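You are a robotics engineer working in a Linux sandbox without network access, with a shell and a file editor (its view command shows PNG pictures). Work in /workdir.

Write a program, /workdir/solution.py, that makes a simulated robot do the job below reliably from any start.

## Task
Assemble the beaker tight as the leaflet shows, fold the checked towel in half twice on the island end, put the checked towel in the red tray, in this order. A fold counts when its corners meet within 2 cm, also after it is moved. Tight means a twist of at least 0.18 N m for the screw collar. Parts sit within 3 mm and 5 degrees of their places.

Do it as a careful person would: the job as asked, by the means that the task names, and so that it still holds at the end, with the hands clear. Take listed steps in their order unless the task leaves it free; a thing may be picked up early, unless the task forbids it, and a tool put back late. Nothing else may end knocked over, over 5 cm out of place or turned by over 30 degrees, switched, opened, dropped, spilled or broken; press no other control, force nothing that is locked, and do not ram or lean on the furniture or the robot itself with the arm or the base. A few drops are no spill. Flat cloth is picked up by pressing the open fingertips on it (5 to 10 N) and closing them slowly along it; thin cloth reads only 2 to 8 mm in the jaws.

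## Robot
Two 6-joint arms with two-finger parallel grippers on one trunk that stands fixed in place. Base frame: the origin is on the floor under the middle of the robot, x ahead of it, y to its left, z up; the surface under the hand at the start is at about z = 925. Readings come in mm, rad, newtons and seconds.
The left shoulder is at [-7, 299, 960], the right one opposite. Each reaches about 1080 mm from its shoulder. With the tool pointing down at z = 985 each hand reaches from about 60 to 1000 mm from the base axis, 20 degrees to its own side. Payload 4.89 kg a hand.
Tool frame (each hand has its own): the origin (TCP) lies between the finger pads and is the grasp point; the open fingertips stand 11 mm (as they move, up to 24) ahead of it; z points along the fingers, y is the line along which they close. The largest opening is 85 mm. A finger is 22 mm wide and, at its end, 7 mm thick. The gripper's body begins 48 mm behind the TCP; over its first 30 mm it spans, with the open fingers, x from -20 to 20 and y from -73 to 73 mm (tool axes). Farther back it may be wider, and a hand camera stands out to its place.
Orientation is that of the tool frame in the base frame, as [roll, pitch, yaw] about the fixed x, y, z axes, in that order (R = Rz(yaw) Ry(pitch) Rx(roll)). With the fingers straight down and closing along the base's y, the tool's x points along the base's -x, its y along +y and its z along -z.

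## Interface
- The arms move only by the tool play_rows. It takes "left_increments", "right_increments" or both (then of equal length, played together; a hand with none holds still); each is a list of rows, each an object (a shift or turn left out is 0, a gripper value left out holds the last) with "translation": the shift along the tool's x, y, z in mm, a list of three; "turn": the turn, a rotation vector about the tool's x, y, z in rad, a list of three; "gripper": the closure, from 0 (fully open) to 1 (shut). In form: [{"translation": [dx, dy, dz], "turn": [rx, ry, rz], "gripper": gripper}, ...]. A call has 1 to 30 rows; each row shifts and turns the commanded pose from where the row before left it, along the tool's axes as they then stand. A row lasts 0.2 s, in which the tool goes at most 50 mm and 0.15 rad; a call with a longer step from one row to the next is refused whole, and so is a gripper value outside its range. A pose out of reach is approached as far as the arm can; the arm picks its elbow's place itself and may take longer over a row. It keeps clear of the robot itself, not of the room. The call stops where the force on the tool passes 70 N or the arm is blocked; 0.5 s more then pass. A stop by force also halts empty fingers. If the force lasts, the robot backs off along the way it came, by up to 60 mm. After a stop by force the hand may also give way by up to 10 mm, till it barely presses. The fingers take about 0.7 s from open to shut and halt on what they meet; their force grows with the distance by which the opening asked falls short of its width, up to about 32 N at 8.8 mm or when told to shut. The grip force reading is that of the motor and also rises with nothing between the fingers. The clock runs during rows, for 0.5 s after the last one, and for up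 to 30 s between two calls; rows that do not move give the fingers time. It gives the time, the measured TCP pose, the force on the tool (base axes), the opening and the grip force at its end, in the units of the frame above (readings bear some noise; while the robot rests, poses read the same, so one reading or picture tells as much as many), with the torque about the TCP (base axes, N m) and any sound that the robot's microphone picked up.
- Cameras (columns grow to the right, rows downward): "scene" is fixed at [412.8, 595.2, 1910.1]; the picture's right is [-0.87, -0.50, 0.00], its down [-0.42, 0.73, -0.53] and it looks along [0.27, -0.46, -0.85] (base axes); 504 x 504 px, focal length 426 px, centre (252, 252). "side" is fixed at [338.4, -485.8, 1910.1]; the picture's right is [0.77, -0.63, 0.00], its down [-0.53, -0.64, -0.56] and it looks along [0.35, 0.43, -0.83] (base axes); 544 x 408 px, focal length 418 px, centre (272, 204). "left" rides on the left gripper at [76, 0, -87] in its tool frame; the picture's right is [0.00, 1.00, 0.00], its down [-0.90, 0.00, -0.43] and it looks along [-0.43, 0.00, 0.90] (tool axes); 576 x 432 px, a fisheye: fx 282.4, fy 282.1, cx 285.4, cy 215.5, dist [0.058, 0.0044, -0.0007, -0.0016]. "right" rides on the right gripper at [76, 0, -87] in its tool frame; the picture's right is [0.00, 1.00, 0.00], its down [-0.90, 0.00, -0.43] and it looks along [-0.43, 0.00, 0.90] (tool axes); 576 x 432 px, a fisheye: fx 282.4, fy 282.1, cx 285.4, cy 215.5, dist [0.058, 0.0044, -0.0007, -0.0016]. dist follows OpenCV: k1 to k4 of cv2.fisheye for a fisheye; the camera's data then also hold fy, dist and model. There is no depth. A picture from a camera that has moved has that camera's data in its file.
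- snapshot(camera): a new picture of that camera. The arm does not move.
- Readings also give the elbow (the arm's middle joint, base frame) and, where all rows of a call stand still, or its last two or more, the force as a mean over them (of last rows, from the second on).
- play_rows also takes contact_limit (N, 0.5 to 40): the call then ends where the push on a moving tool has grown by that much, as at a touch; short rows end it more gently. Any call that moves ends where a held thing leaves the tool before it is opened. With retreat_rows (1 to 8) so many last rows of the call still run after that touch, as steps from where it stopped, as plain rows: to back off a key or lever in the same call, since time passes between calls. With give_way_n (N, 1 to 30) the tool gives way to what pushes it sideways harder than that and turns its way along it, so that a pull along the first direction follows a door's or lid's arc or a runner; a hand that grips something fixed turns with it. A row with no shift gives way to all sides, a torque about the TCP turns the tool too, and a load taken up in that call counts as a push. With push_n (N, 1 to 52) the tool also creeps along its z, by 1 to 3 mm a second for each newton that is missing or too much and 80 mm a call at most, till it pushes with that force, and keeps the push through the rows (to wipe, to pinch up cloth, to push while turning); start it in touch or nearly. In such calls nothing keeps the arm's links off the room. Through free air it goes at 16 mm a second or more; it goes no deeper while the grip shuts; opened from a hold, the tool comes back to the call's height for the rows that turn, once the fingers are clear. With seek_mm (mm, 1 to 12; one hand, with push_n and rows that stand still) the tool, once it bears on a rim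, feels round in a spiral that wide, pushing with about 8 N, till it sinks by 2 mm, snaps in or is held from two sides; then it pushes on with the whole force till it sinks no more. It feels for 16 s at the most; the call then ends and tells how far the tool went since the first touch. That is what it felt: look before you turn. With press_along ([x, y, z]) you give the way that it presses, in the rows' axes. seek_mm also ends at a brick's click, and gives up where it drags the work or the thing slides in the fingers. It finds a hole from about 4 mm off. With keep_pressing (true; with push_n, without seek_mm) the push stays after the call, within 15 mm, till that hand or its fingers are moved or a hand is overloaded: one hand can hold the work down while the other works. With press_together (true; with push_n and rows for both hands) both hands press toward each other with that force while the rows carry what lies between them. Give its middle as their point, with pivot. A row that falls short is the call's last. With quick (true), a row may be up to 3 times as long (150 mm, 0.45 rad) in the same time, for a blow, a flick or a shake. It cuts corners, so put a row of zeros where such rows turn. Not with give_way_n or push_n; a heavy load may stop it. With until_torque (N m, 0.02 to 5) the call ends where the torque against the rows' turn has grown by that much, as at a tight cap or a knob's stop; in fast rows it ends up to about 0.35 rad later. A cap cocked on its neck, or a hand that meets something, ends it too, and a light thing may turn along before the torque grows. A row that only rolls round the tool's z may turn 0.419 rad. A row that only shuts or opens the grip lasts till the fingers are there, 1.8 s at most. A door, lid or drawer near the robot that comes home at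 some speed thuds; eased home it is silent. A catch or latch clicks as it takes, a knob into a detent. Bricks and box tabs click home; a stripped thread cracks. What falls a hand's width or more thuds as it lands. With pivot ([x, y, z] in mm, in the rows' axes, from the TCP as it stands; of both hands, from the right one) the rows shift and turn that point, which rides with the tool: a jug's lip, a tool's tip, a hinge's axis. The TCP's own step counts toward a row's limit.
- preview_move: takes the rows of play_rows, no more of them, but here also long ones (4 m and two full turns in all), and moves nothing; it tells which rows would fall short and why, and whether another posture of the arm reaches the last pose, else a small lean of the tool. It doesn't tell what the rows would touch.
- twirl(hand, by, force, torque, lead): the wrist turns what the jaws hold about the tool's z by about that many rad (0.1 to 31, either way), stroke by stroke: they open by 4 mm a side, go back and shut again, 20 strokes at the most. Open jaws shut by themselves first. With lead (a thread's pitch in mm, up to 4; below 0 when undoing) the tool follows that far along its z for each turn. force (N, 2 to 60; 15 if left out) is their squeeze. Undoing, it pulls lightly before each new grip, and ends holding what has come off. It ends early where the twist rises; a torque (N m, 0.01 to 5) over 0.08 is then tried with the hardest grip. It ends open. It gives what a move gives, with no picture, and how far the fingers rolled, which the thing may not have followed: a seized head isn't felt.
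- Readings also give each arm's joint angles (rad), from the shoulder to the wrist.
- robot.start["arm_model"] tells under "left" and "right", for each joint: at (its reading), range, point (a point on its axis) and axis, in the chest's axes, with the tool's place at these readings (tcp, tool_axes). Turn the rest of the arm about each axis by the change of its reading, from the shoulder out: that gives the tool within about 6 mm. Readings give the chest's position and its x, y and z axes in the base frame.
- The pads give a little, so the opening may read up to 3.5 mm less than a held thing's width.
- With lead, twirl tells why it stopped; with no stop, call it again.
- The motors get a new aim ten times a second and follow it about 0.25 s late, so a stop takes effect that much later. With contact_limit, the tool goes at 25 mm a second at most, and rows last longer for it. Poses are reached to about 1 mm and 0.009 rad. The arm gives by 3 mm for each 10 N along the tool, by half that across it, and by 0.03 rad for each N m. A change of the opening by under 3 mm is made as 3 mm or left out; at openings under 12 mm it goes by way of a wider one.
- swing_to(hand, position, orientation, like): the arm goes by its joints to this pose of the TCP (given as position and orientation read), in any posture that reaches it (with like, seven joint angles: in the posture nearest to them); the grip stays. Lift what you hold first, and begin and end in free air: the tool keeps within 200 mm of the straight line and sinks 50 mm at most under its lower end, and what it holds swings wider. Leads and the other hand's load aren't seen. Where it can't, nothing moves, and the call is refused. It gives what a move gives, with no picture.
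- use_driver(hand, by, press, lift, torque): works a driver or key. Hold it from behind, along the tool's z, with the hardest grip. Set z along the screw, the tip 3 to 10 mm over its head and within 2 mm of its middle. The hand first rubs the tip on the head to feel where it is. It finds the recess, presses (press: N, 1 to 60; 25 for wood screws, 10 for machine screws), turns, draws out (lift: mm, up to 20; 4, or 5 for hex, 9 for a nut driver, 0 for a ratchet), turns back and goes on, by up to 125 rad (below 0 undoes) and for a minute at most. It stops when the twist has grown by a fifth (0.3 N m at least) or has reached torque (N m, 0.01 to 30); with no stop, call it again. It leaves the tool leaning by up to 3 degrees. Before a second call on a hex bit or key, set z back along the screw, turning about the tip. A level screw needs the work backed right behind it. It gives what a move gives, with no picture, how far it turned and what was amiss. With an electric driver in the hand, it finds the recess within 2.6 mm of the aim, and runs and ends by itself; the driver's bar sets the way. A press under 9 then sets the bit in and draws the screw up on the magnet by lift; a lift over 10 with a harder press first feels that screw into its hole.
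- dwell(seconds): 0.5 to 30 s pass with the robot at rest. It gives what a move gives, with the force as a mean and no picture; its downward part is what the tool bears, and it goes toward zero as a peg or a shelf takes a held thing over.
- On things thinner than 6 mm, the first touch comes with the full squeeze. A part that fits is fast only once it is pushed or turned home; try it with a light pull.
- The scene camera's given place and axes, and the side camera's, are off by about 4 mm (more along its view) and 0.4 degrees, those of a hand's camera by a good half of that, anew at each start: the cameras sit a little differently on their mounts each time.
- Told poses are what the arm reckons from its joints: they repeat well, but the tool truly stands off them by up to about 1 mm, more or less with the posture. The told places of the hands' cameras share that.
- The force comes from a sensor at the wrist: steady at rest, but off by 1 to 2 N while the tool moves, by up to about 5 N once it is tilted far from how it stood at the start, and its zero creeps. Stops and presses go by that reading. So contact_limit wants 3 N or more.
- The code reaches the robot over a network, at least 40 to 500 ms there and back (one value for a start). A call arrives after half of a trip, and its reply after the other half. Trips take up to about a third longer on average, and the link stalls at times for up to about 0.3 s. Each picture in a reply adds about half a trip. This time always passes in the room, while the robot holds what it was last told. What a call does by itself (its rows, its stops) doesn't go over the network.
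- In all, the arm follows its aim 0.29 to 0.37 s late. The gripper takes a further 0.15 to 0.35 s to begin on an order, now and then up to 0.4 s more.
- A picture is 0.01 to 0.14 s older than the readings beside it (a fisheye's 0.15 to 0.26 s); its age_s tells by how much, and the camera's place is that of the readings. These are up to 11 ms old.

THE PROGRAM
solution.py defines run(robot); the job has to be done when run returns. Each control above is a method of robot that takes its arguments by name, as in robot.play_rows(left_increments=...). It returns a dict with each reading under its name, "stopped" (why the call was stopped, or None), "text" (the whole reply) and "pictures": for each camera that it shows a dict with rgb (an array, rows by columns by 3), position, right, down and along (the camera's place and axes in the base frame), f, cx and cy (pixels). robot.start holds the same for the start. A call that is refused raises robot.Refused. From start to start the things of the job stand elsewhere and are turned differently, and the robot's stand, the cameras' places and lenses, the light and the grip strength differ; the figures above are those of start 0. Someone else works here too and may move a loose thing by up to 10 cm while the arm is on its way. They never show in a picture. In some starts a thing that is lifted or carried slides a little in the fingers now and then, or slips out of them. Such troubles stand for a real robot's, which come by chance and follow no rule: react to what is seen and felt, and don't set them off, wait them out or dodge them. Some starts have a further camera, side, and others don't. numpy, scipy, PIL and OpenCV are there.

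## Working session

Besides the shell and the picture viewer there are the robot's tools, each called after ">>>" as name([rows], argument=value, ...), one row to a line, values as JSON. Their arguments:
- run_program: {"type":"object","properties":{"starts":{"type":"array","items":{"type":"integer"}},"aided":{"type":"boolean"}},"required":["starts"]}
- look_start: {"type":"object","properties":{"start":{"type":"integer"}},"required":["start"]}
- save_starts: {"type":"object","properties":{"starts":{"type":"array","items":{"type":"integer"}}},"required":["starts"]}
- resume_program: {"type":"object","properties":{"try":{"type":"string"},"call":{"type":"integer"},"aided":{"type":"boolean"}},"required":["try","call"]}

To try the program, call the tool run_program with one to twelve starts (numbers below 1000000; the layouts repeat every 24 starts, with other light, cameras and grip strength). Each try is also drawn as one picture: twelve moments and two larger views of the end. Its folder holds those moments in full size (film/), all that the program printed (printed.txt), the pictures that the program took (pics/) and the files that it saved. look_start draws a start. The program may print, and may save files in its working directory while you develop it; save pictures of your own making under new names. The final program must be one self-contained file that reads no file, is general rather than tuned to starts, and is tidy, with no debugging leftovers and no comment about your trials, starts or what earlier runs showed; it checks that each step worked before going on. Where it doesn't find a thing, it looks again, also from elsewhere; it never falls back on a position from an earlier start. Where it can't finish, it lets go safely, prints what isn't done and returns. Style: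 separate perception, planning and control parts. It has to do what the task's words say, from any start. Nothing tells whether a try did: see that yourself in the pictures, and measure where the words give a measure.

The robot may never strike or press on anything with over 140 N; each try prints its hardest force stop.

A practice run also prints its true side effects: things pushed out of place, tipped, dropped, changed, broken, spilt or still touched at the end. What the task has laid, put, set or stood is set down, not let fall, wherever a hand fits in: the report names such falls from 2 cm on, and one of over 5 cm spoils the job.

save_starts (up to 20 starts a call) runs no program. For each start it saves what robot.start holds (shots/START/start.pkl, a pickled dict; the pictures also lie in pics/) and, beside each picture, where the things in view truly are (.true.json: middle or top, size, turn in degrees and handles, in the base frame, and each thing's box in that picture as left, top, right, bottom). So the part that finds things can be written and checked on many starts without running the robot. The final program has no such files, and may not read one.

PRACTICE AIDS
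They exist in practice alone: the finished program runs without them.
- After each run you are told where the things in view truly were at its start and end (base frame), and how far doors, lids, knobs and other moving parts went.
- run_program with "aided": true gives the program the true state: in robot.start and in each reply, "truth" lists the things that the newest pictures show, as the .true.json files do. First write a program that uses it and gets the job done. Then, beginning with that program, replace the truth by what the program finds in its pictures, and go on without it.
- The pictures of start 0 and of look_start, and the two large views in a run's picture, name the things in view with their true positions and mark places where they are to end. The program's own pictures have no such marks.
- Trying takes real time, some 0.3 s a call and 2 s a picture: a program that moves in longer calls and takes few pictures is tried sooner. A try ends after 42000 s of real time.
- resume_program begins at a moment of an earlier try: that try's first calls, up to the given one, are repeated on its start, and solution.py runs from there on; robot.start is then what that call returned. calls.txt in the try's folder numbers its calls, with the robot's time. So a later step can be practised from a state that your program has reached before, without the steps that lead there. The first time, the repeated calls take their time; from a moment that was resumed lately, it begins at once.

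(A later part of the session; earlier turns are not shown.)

View /workdir/v/a.png

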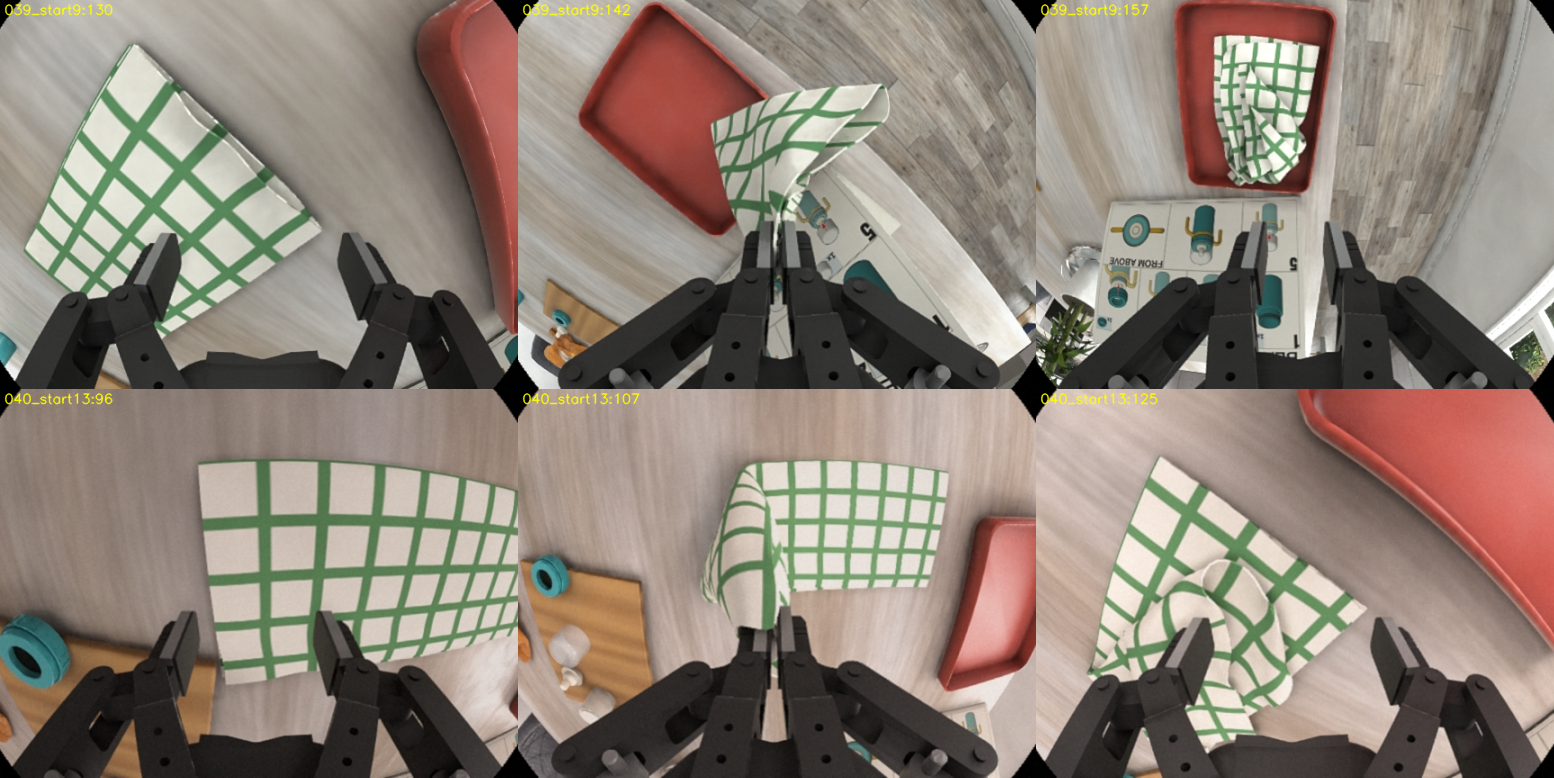

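```bash
cd /workdir && ls && wc -l dev/src/*.py && cat dev/src/a_head.py dev/src/c0_arm.py dev/src/c2_folds.py
```

```text
build.sh
dev
montage.py
pics
runs
shots
solution.py
start0
tl.sh
v
   84 dev/src/a_head.py
   92 dev/src/b0_shapes.py
  205 dev/src/b1_view.py
  127 dev/src/b2_parts.py
  165 dev/src/b3_flat.py
   51 dev/src/c0_arm.py
  201 dev/src/c1_grips.py
  107 dev/src/c2_folds.py
  133 dev/src/d0_hand.py
  338 dev/src/d1_beaker.py
  169 dev/src/d2_towel.py
   11 dev/src/e_job.py
 1683 total
"""Assemble the beaker, fold the checked towel in half twice and lay it in the red tray.

Lengths are in mm, angles in rad and forces in N; places are in the base frame unless said otherwise.
The parts of the file: shapes, perception, planning, control, and the job itself.
"""
from dataclasses import dataclass, field

import cv2
import numpy as np
from scipy import ndimage
from scipy.spatial.transform import Rotation

X, Y, Z = np.eye(3)
TABLE = 925.0


class Trouble(Exception):
    """A step that did not work."""


def unit(v):
    v = np.asarray(v, float)
    return v / (np.linalg.norm(v, axis=-1, keepdims=True) + 1e-12)


def norm(v):
    return np.linalg.norm(v, axis=-1)


def turned(rotvec):
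    return cv2.Rodrigues(np.asarray(rotvec, float))[0]


def rotvec(R):
    return Rotation.from_matrix(R).as_rotvec()


def angle_between(a, b):
    return float(np.arccos(np.clip(unit(a) @ unit(b), -1, 1)))


def turn_onto(a, b):
    """The smallest rotation that takes the direction a to the direction b."""
    axis = np.cross(a, b)
    return turned(unit(axis if norm(axis) > 1e-9 else np.cross(a, [0.6, 0.8, 0])) * angle_between(a, b))


def heading(angle):
    return np.array([np.cos(angle), np.sin(angle), 0.0])


def at_height(point, z):
    return np.array([point[0], point[1], z], float)


@dataclass
class Pose:
    p: np.ndarray
    R: np.ndarray = field(default_factory=lambda: np.eye(3))

    def __call__(self, points):
        return np.asarray(points, float) @ self.R.T + self.p

    def __matmul__(self, other):
        return Pose(self(other.p), self.R @ other.R)

    def inverse(self):
        return Pose(-self.R.T @ self.p, self.R.T)

    def shifted(self, by):
        return Pose(self.p + by, self.R)

    def toward(self, other, share):
        return Pose(self.p + share * (other.p - self.p), self.R @ turned(share * rotvec(self.R.T @ other.R)))

    @property
    def axis(self):
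        return self.R[:, 2]


def pointing_down(yaw=0.0, pitch=0.0):
    """Tool axes with the camera behind the fingers as seen along yaw, and the fingers pitched forward."""
    return turned(yaw * Z) @ turned(-pitch * Y) @ np.diag([-1.0, 1.0, -1.0])



# ======================================================================================================
# Planning
# ======================================================================================================

class ArmModel:
    """The joints of one arm, to tell beforehand where its tool can go."""

    def __init__(self, start, side):
        model = start['arm_model'][side]
        self.used = norm(np.array(model['axis'])) > 0.5
        chest = Pose(np.array(start['chest position'], float), np.array(start['chest axes'], float).T)
        self.axes = unit(np.array(model['axis'])[self.used] @ chest.R.T)
        self.points = chest(np.array(model['point'])[self.used])
        self.rest = np.array(model['at'])[self.used]
        self.low, self.high = np.array(model['range'])[self.used].T
        self.tool = Pose(chest(model['tcp']), Rotation.from_euler('xyz', start[side + '_orientation']).as_matrix())

    def forward(self, joints):
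        """The tool's pose, and each joint's point and axis."""
        frame, points, axes = Pose(np.zeros(3)), [], []
        for point, axis, angle in zip(self.points, self.axes, joints - self.rest):
            points.append(frame(point))
            axes.append(frame.R @ axis)
            R = turned(axis * angle)
            frame = frame @ Pose(point - R @ point, R)
        return frame @ self.tool, np.array(points), np.array(axes)

    def solve(self, pose, spare=0.2):
        """Joint angles for a pose in the arm's usual posture, or None where they'd come near a limit."""
        joints = self.rest.copy()
        for _ in range(40):
            tool, points, axes = self.forward(joints)
            joints[-1] += axes[-1] @ tool.axis * np.arctan2(tool.R[:, 1] @ pose.R[:, 0] - tool.R[:, 0] @ pose.R[:, 1],
                                                            tool.R[:, 0] @ pose.R[:, 0] + tool.R[:, 1] @ pose.R[:, 1])
            joints[-1] = (joints[-1] + np.pi) % (2 * np.pi) - np.pi
            tool, points, axes = self.forward(joints)
            error = np.r_[pose.p - tool.p, 300 * rotvec(pose.R @ tool.R.T)]
            if norm(error) < 0.3:
                inside = np.all(joints > self.low + spare) and np.all(joints < self.high - spare)
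                return joints if inside else None
            slopes = np.vstack([np.cross(axes, tool.p - points).T, 300 * axes.T])
            step = np.linalg.solve(slopes.T @ slopes + 25 * np.eye(6), slopes.T @ error)
            joints[:-1] = np.clip(joints + step / max(1, 2.5 * np.abs(step).max()), self.low, self.high)[:-1]
            joints[-1] += step[-1]
        return None

    def reaches(self, *poses):
        return all(self.solve(pose) is not None for pose in poses)



def tips_at(point, height, inward, side, lean=0.0):
    """The tool pose with the shut fingertips at a height over a point, closing along inward.

    The camera is on the left (side 1) or the right (side -1) as seen along inward; a lean lowers the outer finger.
    """
    left = np.cross(Z, inward)
    R = turned(-lean * left) @ np.c_[side * left, np.cross(-Z, side * left), -Z]
    return Pose(at_height(point, TABLE + height) - tip_ahead(0) * R[:, 2], R)


def tips_of(tool):
    return at_height(tool(tip_ahead(0) * Z), TABLE)


def within_reach(tool, arm):
    """The pose itself or, where it is too far off, with the hand leaning back about the fingertips."""
    tips, across = Pose(tool(tip_ahead(0) * Z)), unit(np.cross(tool.p - arm.points[0], Z))
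    for lean in np.arange(0, 0.8, 0.12):
        leaning = tips @ Pose(np.zeros(3), turned(lean * across)) @ tips.inverse() @ tool
        if arm.reaches(leaning):
            return leaning
    raise Trouble('a place for the towel is out of reach')


@dataclass
class Pinch:
    """Where a hand takes the towel: by an edge, so far along it from a corner, with the outer finger just outside.

    across and along are the ways of the two edges from that corner. A slant turns the fingers from across to along.
    """
    corner: np.ndarray
    across: np.ndarray
    along: np.ndarray
    inset: float
    side: int
    opening: float
    layers: int
    slant: float = 0.0

    @property
    def inward(self):
        return np.cos(self.slant) * self.across + np.sin(self.slant) * self.along

    @property
    def taken(self):
        """How much cloth lies between the fingers."""
        return self.opening - 4

    @property
    def point(self):
        return self.corner + self.inset * self.along + self.taken * self.inward

    def pose(self, height, ahead=0.0):
        return tips_at(self.point + ahead * self.inward, height, self.inward, self.side)

    def astride(self, height, opening=None):
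        """The pose with the inner fingertip over the point, and the outer one lower by the cloth's thickness."""
        opening = opening or self.opening
        lean = (1.2 + 1.2 * self.layers) / max(opening, 30)
        R = tips_at(self.point, 0, self.inward, self.side, lean).R
        inner = R @ [0, np.sign(R[:, 1] @ self.inward) * opening / 2, tip_ahead(self.opening)]
        return Pose(at_height(self.point, TABLE + height) - inner, R)


def rising(length):
    """The first half of a fold's arc as (way, height) pairs, for so long a run of cloth from the fingers."""
    return length * np.array([(0.04, 0.19), (0.22, 0.36), (0.5, 0.444)])


def landing(length, height):
    """The second half of the arc, the way counted from its end."""
    return [(-0.225 * length, 0.265 * length), (-15, height + 18), (0, height)]


class Transfer:
    """The way of the twice folded towel into the tray.

    It hangs by its four corners, and is laid with its other face up, so that the pinched tips can be stroked out.
    """

    LIFTING = [(0, 0.19), (0.3, 0.62), (0.7, 1.0), (0.85, 1.35)]
    LAYING = [(1, 1.35), (1, 1.12), (0.845, 0.96), (0.44, 0.65), (0.1, 0.28), (0, 0.085)]

    def __init__(self, pinch):
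        self.pinch = pinch
        self.diagonal = TOWEL_SIZE[1] / 2 * pinch.across + TOWEL_SIZE[0] / 2 * pinch.along

    def flipped(self, way):
        return way - 2 * (way @ self.pinch.inward) * self.pinch.inward

    def poses(self, shares, trail):
        """Tool poses for pairs of a way toward the opposite corner and a height, as shares of the hanging length."""
        pinch = self.pinch
        return [tips_at(pinch.point + way * trail, height * norm(trail), pinch.inward, pinch.side) for way, height in shares]

    def lifting(self):
        return self.poses(self.LIFTING, self.pinch.corner + self.diagonal - self.pinch.point)

    def laying(self, tray):
        pinch = self.pinch
        corner = pinch.corner - pinch.point
        middle = pinch.point + self.flipped(corner + self.diagonal / 2 - 5 * (pinch.along - pinch.across))
        turn = turn_onto(self.flipped(pinch.across), long_axis(tray))
        motion = Pose(at_height(tray.centre, 0), turn) @ Pose(-at_height(middle, 0))
        return [motion @ pose for pose in self.poses(self.LAYING, self.flipped(corner + self.diagonal))]
```

```bash
cd /workdir && cat dev/src/d0_hand.py dev/src/d2_towel.py dev/src/e_job.py
```

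```text
# ======================================================================================================
# Control
# ======================================================================================================

STILL = {}


def closure(opening):
    return float(np.clip(1 - opening / WIDEST, 0, 1))


def rows_along(poses):
    return [{'translation': (a.R.T @ (b.p - a.p)).tolist(), 'turn': rotvec(a.R.T @ b.R).tolist()}
            for a, b in zip(poses, poses[1:])]


class Rig:
    """The robot: both hands, and its latest readings."""

    def __init__(self, robot):
        self.robot, self.reading, self.sounds = robot, robot.start, ''
        self.left, self.right = Hand(self, 'left'), Hand(self, 'right')

    def play(self, rows, **options):
        """Play rows, given by hand. Tells whether they ran to their end."""
        for first in range(0, max(map(len, rows.values())), 30):
            chunks = {hand.side + '_increments': some[first:first + 30] for hand, some in rows.items()}
            self.reading = self.robot.play_rows(**chunks, **options)
            self.sounds += ' '.join(line for line in self.reading['text'].splitlines() if line.startswith('heard'))
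            if self.reading['stopped']:
                return False
        return True

    def follow(self, ways, step=45.0, **options):
        """Take hands through equally long lists of poses, in straight lines and in time with each other."""
        paths = {hand: [hand.pose] for hand in ways}
        for goals in zip(*ways.values()):
            legs = [(path[-1], goal) for path, goal in zip(paths.values(), goals)]
            count = max(max(norm(b.p - a.p) / step, norm(rotvec(a.R.T @ b.R)) / 0.12) for a, b in legs) // 1 + 1
            for path, (a, b) in zip(paths.values(), legs):
                path += [a.toward(b, share) for share in np.arange(1, count + 1) / count]
        return self.play({hand: rows_along(path) + [STILL] for hand, path in paths.items()}, **options)

    def set_openings(self, hands, opening):
        self.play({hand: [{'gripper': closure(opening)}] for hand in hands})


class Hand:
    """One arm with its gripper and its camera."""

    def __init__(self, rig, side):
        self.rig, self.side, self.arm = rig, side, ArmModel(rig.reading, side)
        self.mount = self.cast = None

    def read(self, name):
        return np.array(self.rig.reading[f'{self.side}_{name}'], float)

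    @property
    def pose(self):
        return Pose(self.read('position'), Rotation.from_euler('xyz', self.read('orientation')).as_matrix())

    @property
    def opening(self):
        return float(self.read('grip_width'))

    @property
    def joints(self):
        return self.read('joint angles')[self.arm.used]

    def play(self, rows, **options):
        return self.rig.play({self: rows}, **options)

    def move(self, *poses, step=45.0, **options):
        return self.rig.follow({self: poses}, step, **options)

    def rise(self, distance):
        return self.move(self.pose.shifted(distance * Z), step=20)

    def trim(self, goal):
        """Take up what a move has left over."""
        for _ in range(3):
            if norm(goal.p - self.pose.p) > 0.3 or norm(rotvec(goal.R.T @ self.pose.R)) > 0.004:
                self.move(goal)

    def travel(self, goal, height=0.0, step=45.0):
        """Go to a pose by way of a height, turning the way that the joints allow."""
        start, ends = self.pose, (self.joints, self.arm.solve(goal, 0.05))
        if ends[1] is None:
            raise Trouble('a pose is out of reach')
        first, last = (at_height(pose.p, max(pose.p[2], height)) for pose in (start, goal))
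        while last[2] > goal.p[2] and self.arm.solve(Pose(last, goal.R), 0.05) is None:
            last = last + 15 * unit(at_height(self.arm.points[0] - last, 0))
        turning = np.abs(ends[1] - ends[0])[[0, -1]].sum() + angle_between(start.axis, goal.axis)
        shares = np.linspace(0, 1, int(max(norm(last - first) / step, turning / 0.13)) + 2)
        turns = [Rotation.from_matrix(self.arm.forward(ends[0] + s * (ends[1] - ends[0]))[0].R) for s in shares]
        across = [Pose(first + s * (last - first), R.as_matrix()) for s, R in zip(shares[1:-1], turns[1:-1])]
        if not self.move(Pose(first, start.R), *across, Pose(last, goal.R), goal, step=step):
            raise Trouble('a move was stopped: ' + self.rig.reading['stopped'])

    def go(self, goal, obstacles, carried=None, step=45.0):
        """Travel to a pose over whatever stands in the way; carried are the points of a load, in the tool frame."""
        body = np.vstack(gripper_pieces(self.opening) + ([] if carried is None else [carried]))
        hang = max(-(body @ pose.R[2]).min() for pose in (self.pose, self.pose.toward(goal, 0.5), goal))
        self.travel(goal, cruising_height(self.pose.p, goal.p, hang, obstacles), step)

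    def press(self, force, count=6):
        """Press straight down, for so many rows. The push stays on until the next one changes it."""
        self.play([STILL] * count, push_n=force, press_along=list(self.pose.R.T @ -Z))

    def ease(self):
        self.press(1, 8)

    def set_opening(self, opening):
        self.rig.set_openings([self], opening)

    def look(self):
        self.play([STILL])
        picture = self.rig.robot.snapshot(camera=self.side)['pictures'][self.side]
        return View(picture, self.pose, self.opening, self.mount, self.cast)

    def calibrate(self, goal):
        """Learn the camera's mounting and colours, over the bare island."""
        self.set_opening(WIDEST)
        for back in (0, 40, 80):
            self.travel(goal.shifted(-back * X), self.pose.p[2])
            view = self.look()
            mount, support = calibrate(view)
            if support > 0.6:
                self.mount, self.cast = mount, view.cast
                return
        raise Trouble(f'the {self.side} camera does not show its fingers')



class Folder:
    """Folds the towel and lays it in the tray."""

    def __init__(self, rig, scene):
        self.rig, self.scene = rig, scene
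        self.around = np.array([720.0, 50, TABLE])

    def finish(self):
        """Look at the towel and do the step that it calls for, till it lies folded in the tray."""
        steps = {0: self.fold_away, 1: self.fold_across, 2: self.lay_in_tray}
        for _ in range(9):
            towel = self.survey()
            if towel.folds == 2 and self.scene.tray.outside(towel.corners).max() < 0:
                return
            if towel.folds is None:
                raise Trouble('the towel lies crumpled')
            try:
                steps[towel.folds](towel)
            except Trouble:
                self.put_back()
        raise Trouble('the towel does not get folded and into the tray')

    def go(self, hand, goal, step=45.0):
        if hand.pose.p[2] < TABLE + 110:
            hand.rise(TABLE + 120 - hand.pose.p[2])
        hand.travel(goal, max(TABLE + 120, cruising_height(hand.pose.p, goal.p, 30, self.scene.obstacles())), step)

    def park(self, hand):
        self.go(hand, Pose(at_height(hand.arm.points[0] + 340 * X, 1230), pointing_down()))

    def look_at(self, target):
        """Look down on a place with the nearer hand, once the other one is out of its way."""
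        hand, other = sorted((self.rig.left, self.rig.right), key=lambda one: norm(one.arm.points[0] - target))
        goal = looking_at(at_height(target, TABLE), 0, 400, hand.mount, hand.arm, 0.2, 0.36)
        if abs(other.pose.p[1] - goal.p[1]) < 300 or (other.pose.p - goal.p)[1] * other.arm.points[0][1] < 0:
            self.park(other)
        self.go(hand, goal)
        return hand.look()

    def survey(self):
        """Look from above, from elsewhere if need be, and give the towel's outline; the tray is noted too."""
        for shift in (0 * X, -120 * X, 100 * X, 200 * Y, -200 * Y):
            middle = np.clip(self.around + shift, [450, -250, 0], [820, 300, TABLE])
            views = [self.look_at(middle + aside * Y) for aside in (-170, 170)]
            self.scene.tray = find_tray(views) or self.scene.tray
            towel = find_towel(views)
            if towel:
                self.around = towel.centre
                if towel.whole and self.scene.tray:
                    return towel
        raise Trouble('the towel or the tray is not to be seen')

    def carry(self, ways, step):
        """Take hands with cloth in them through lists of poses."""
        if not self.rig.follow(ways, step) or min(hand.opening for hand in ways) < 0.8:
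            raise Trouble('the towel has left the fingers')

    def pinch(self, pinches):
        """Press the open fingertips on the towel's edge, and slowly close the outer one toward the inner one."""
        rig = self.rig
        for hand, pinch in pinches.items():
            hand.set_opening(pinch.opening)
            self.go(hand, pinch.astride(100))
        rig.follow({hand: [pinch.astride(35)] for hand, pinch in pinches.items()}, 20)
        for hand, pinch in pinches.items():
            seen = find_corner([hand.look()], pinch.corner, (pinch.across, pinch.along), (110, 130))
            if seen is None:
                raise Trouble('the towel is not where it was')
            pinch.corner = seen if pinch.slant else seen + (pinch.corner - seen) @ pinch.along * pinch.along
        for height in (22, 18, 6):
            rig.follow({hand: [pinch.astride(height + pinch.layers)] for hand, pinch in pinches.items()}, 8)
        rig.play({hand: [STILL] * 8 for hand in pinches}, push_n=10)
        self.tell(pinches)
        for _ in range(3):
            if rig.play({hand: self.closing(pinch, hand.opening) for hand, pinch in pinches.items()}, push_n=10):
                break
        self.tell(pinches)
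        rig.set_openings(pinches, 0)

    def tell(self, pinches):
        for hand, pinch in pinches.items():
            s = np.sign(hand.pose.R[:, 1] @ pinch.inward)
            tip = lambda s: hand.pose(np.array([0, s * hand.opening / 2, tip_ahead(hand.opening)]))
            F = hand.read('ft_force')
            M = 1000 * hand.read('moment') @ np.cross(pinch.inward, Z)
            DEBUG('    tips', hand.opening, 'inner z', tip(s)[2] - TABLE, 'outer z', tip(-s)[2] - TABLE, 'slid', (tip(s) - pinch.point) @ pinch.inward, 'Fz', F[2], 'Fin', F @ pinch.inward, 'M', M)

    @staticmethod
    def closing(pinch, opening):
        openings = np.linspace(max(min(opening, pinch.opening), 12), 12, int((pinch.opening - 12) / 3.3) + 1)
        rows = rows_along([pinch.astride(0, width) for width in np.r_[openings, 5]])
        return [dict(row, gripper=closure(width)) for row, width in zip(rows, np.r_[openings[1:], 0])] + [STILL] * 3

    def let_go(self, strokes):
        """Open the fingers, stroke the end of the cloth out with them, and press it flat."""
        rig = self.rig
        rig.set_openings(strokes, 30)
        rig.follow({hand: [hand.pose.shifted(stroke)] for hand, stroke in strokes.items()}, 8)
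        rig.play({hand: [STILL] * 7 for hand in strokes}, push_n=7)
        rig.follow({hand: [hand.pose.shifted(100 * Z)] for hand in strokes}, 15)

    def put_back(self):
        """Lower what the fingers still hold, and open them."""
        for hand in (self.rig.left, self.rig.right):
            if 0.8 < hand.opening < 20:
                hand.move(hand.pose.shifted((TABLE + 40 - hand.pose.p[2]) * Z), step=10, contact_limit=5)
            hand.set_opening(50)
            hand.rise(60)

    def fold(self, pinches, length, drag):
        """Pinch an edge, draw the towel straight, and lay that edge on the opposite one."""
        self.pinch(pinches)
        first = next(iter(pinches.values()))
        inward, run = first.inward, length - first.taken + 2
        low, spread = 10 + 12 * first.layers, 4 * (len(pinches) - 1)
        for pinch in pinches.values():
            pinch.corner = pinch.corner - spread * pinch.along
        self.carry({hand: [pinch.pose(low + 6, -10)] for hand, pinch in pinches.items()}, 8)
        self.carry({hand: [pinch.pose(low, -drag)] for hand, pinch in pinches.items()}, 10)
        self.around = self.around + (length / 4 - drag) * inward
        self.carry({hand: [pinch.pose(height, ahead - drag) for ahead, height in rising(run)]
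                    for hand, pinch in pinches.items()}, 12)
        views, ends = [hand.look() for hand in pinches], {}
        for hand, pinch in pinches.items():
            start = pinch.point - drag * inward
            supposed = start + run * inward - pinch.inset * pinch.along
            seen = find_corner(views, supposed, (-inward, pinch.along), (run / 2 - 40, 140))
            end = (supposed if seen is None else seen) + pinch.inset * pinch.along
            ends[hand] = end - (length + 2 - (end - start) @ inward) * inward
        self.carry({hand: [tips_at(ends[hand] + ahead * inward, height, inward, pinch.side)
                           for ahead, height in landing(run, 4 + 4 * pinch.layers)] for hand, pinch in pinches.items()}, 9)
        self.let_go({hand: (pinch.taken + 11) * inward - 1.5 * spread * pinch.along for hand, pinch in pinches.items()})

    def fold_away(self, towel):
        """The first fold: the near edge onto the far one, after the towel is drawn out from beside the board."""
        inward, corners = towel.forward, towel.corners
        pinches = {self.rig.right: Pinch(corners[0], inward, towel.leftward, 18, -1, 48, 1),
                   self.rig.left: Pinch(corners[3], inward, -towel.leftward, 18, 1, 48, 1)}
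        beside = (corners[1] - self.scene.board.corners[3]) @ inward
        drag = np.clip(min(beside - 20, corners[[0, 3], 0].min() - 270), 50, 300)
        self.fold(pinches, towel.size[0], drag)

    def fold_across(self, towel):
        """The second fold: the right end onto the left one, after that is drawn clear of the tray."""
        corners = towel.corners
        hand, other = sorted((self.rig.left, self.rig.right),
                             key=lambda one: norm((corners - one.arm.points[0])[:, :2]).max())
        self.park(other)
        pinch = Pinch(corners[1], towel.leftward, -towel.forward, towel.size[0] / 2 - 5, 1, 60, 2)
        self.fold({hand: pinch}, towel.size[1], 70)

    def lay_in_tray(self, towel):
        """Take the folded towel by its four corners and lay it lengthwise in the tray."""
        hand, scene = self.rig.left, self.scene
        self.park(self.rig.right)
        pinch = Pinch(towel.corners[2], -towel.leftward, -towel.forward, 0, -1, 80, 4, np.pi / 4)
        self.pinch({hand: pinch})
        transfer = Transfer(pinch)
        self.carry({hand: transfer.lifting()[:1]}, 8)
        self.carry({hand: transfer.lifting()[1:]}, 12)
        for _ in range(2):
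            poses = [within_reach(pose, hand.arm) for pose in transfer.laying(scene.tray)]
            hand.travel(poses[0], poses[0].p[2], 15)
            scene.tray = find_tray([hand.look()], long_axis(scene.tray)) or scene.tray
        self.around = scene.tray.centre
        self.carry({hand: poses[1:]}, 8)
        self.let_go({hand: (pinch.taken + 5) * hand.pose.R[:, 1] * np.sign(hand.pose.R[0, 1]) * -1})


# ======================================================================================================
# The job
# ======================================================================================================

def run(robot):
    rig, scene = Rig(robot), Scene()
    rig.left.calibrate(Pose(np.array([430.0, 330, 1230]), pointing_down(0, 0.15)))
    rig.right.calibrate(Pose(np.array([470.0, -330, 1230]), pointing_down(0, 0.15)))
    Assembler(rig.right, scene).assemble()
```

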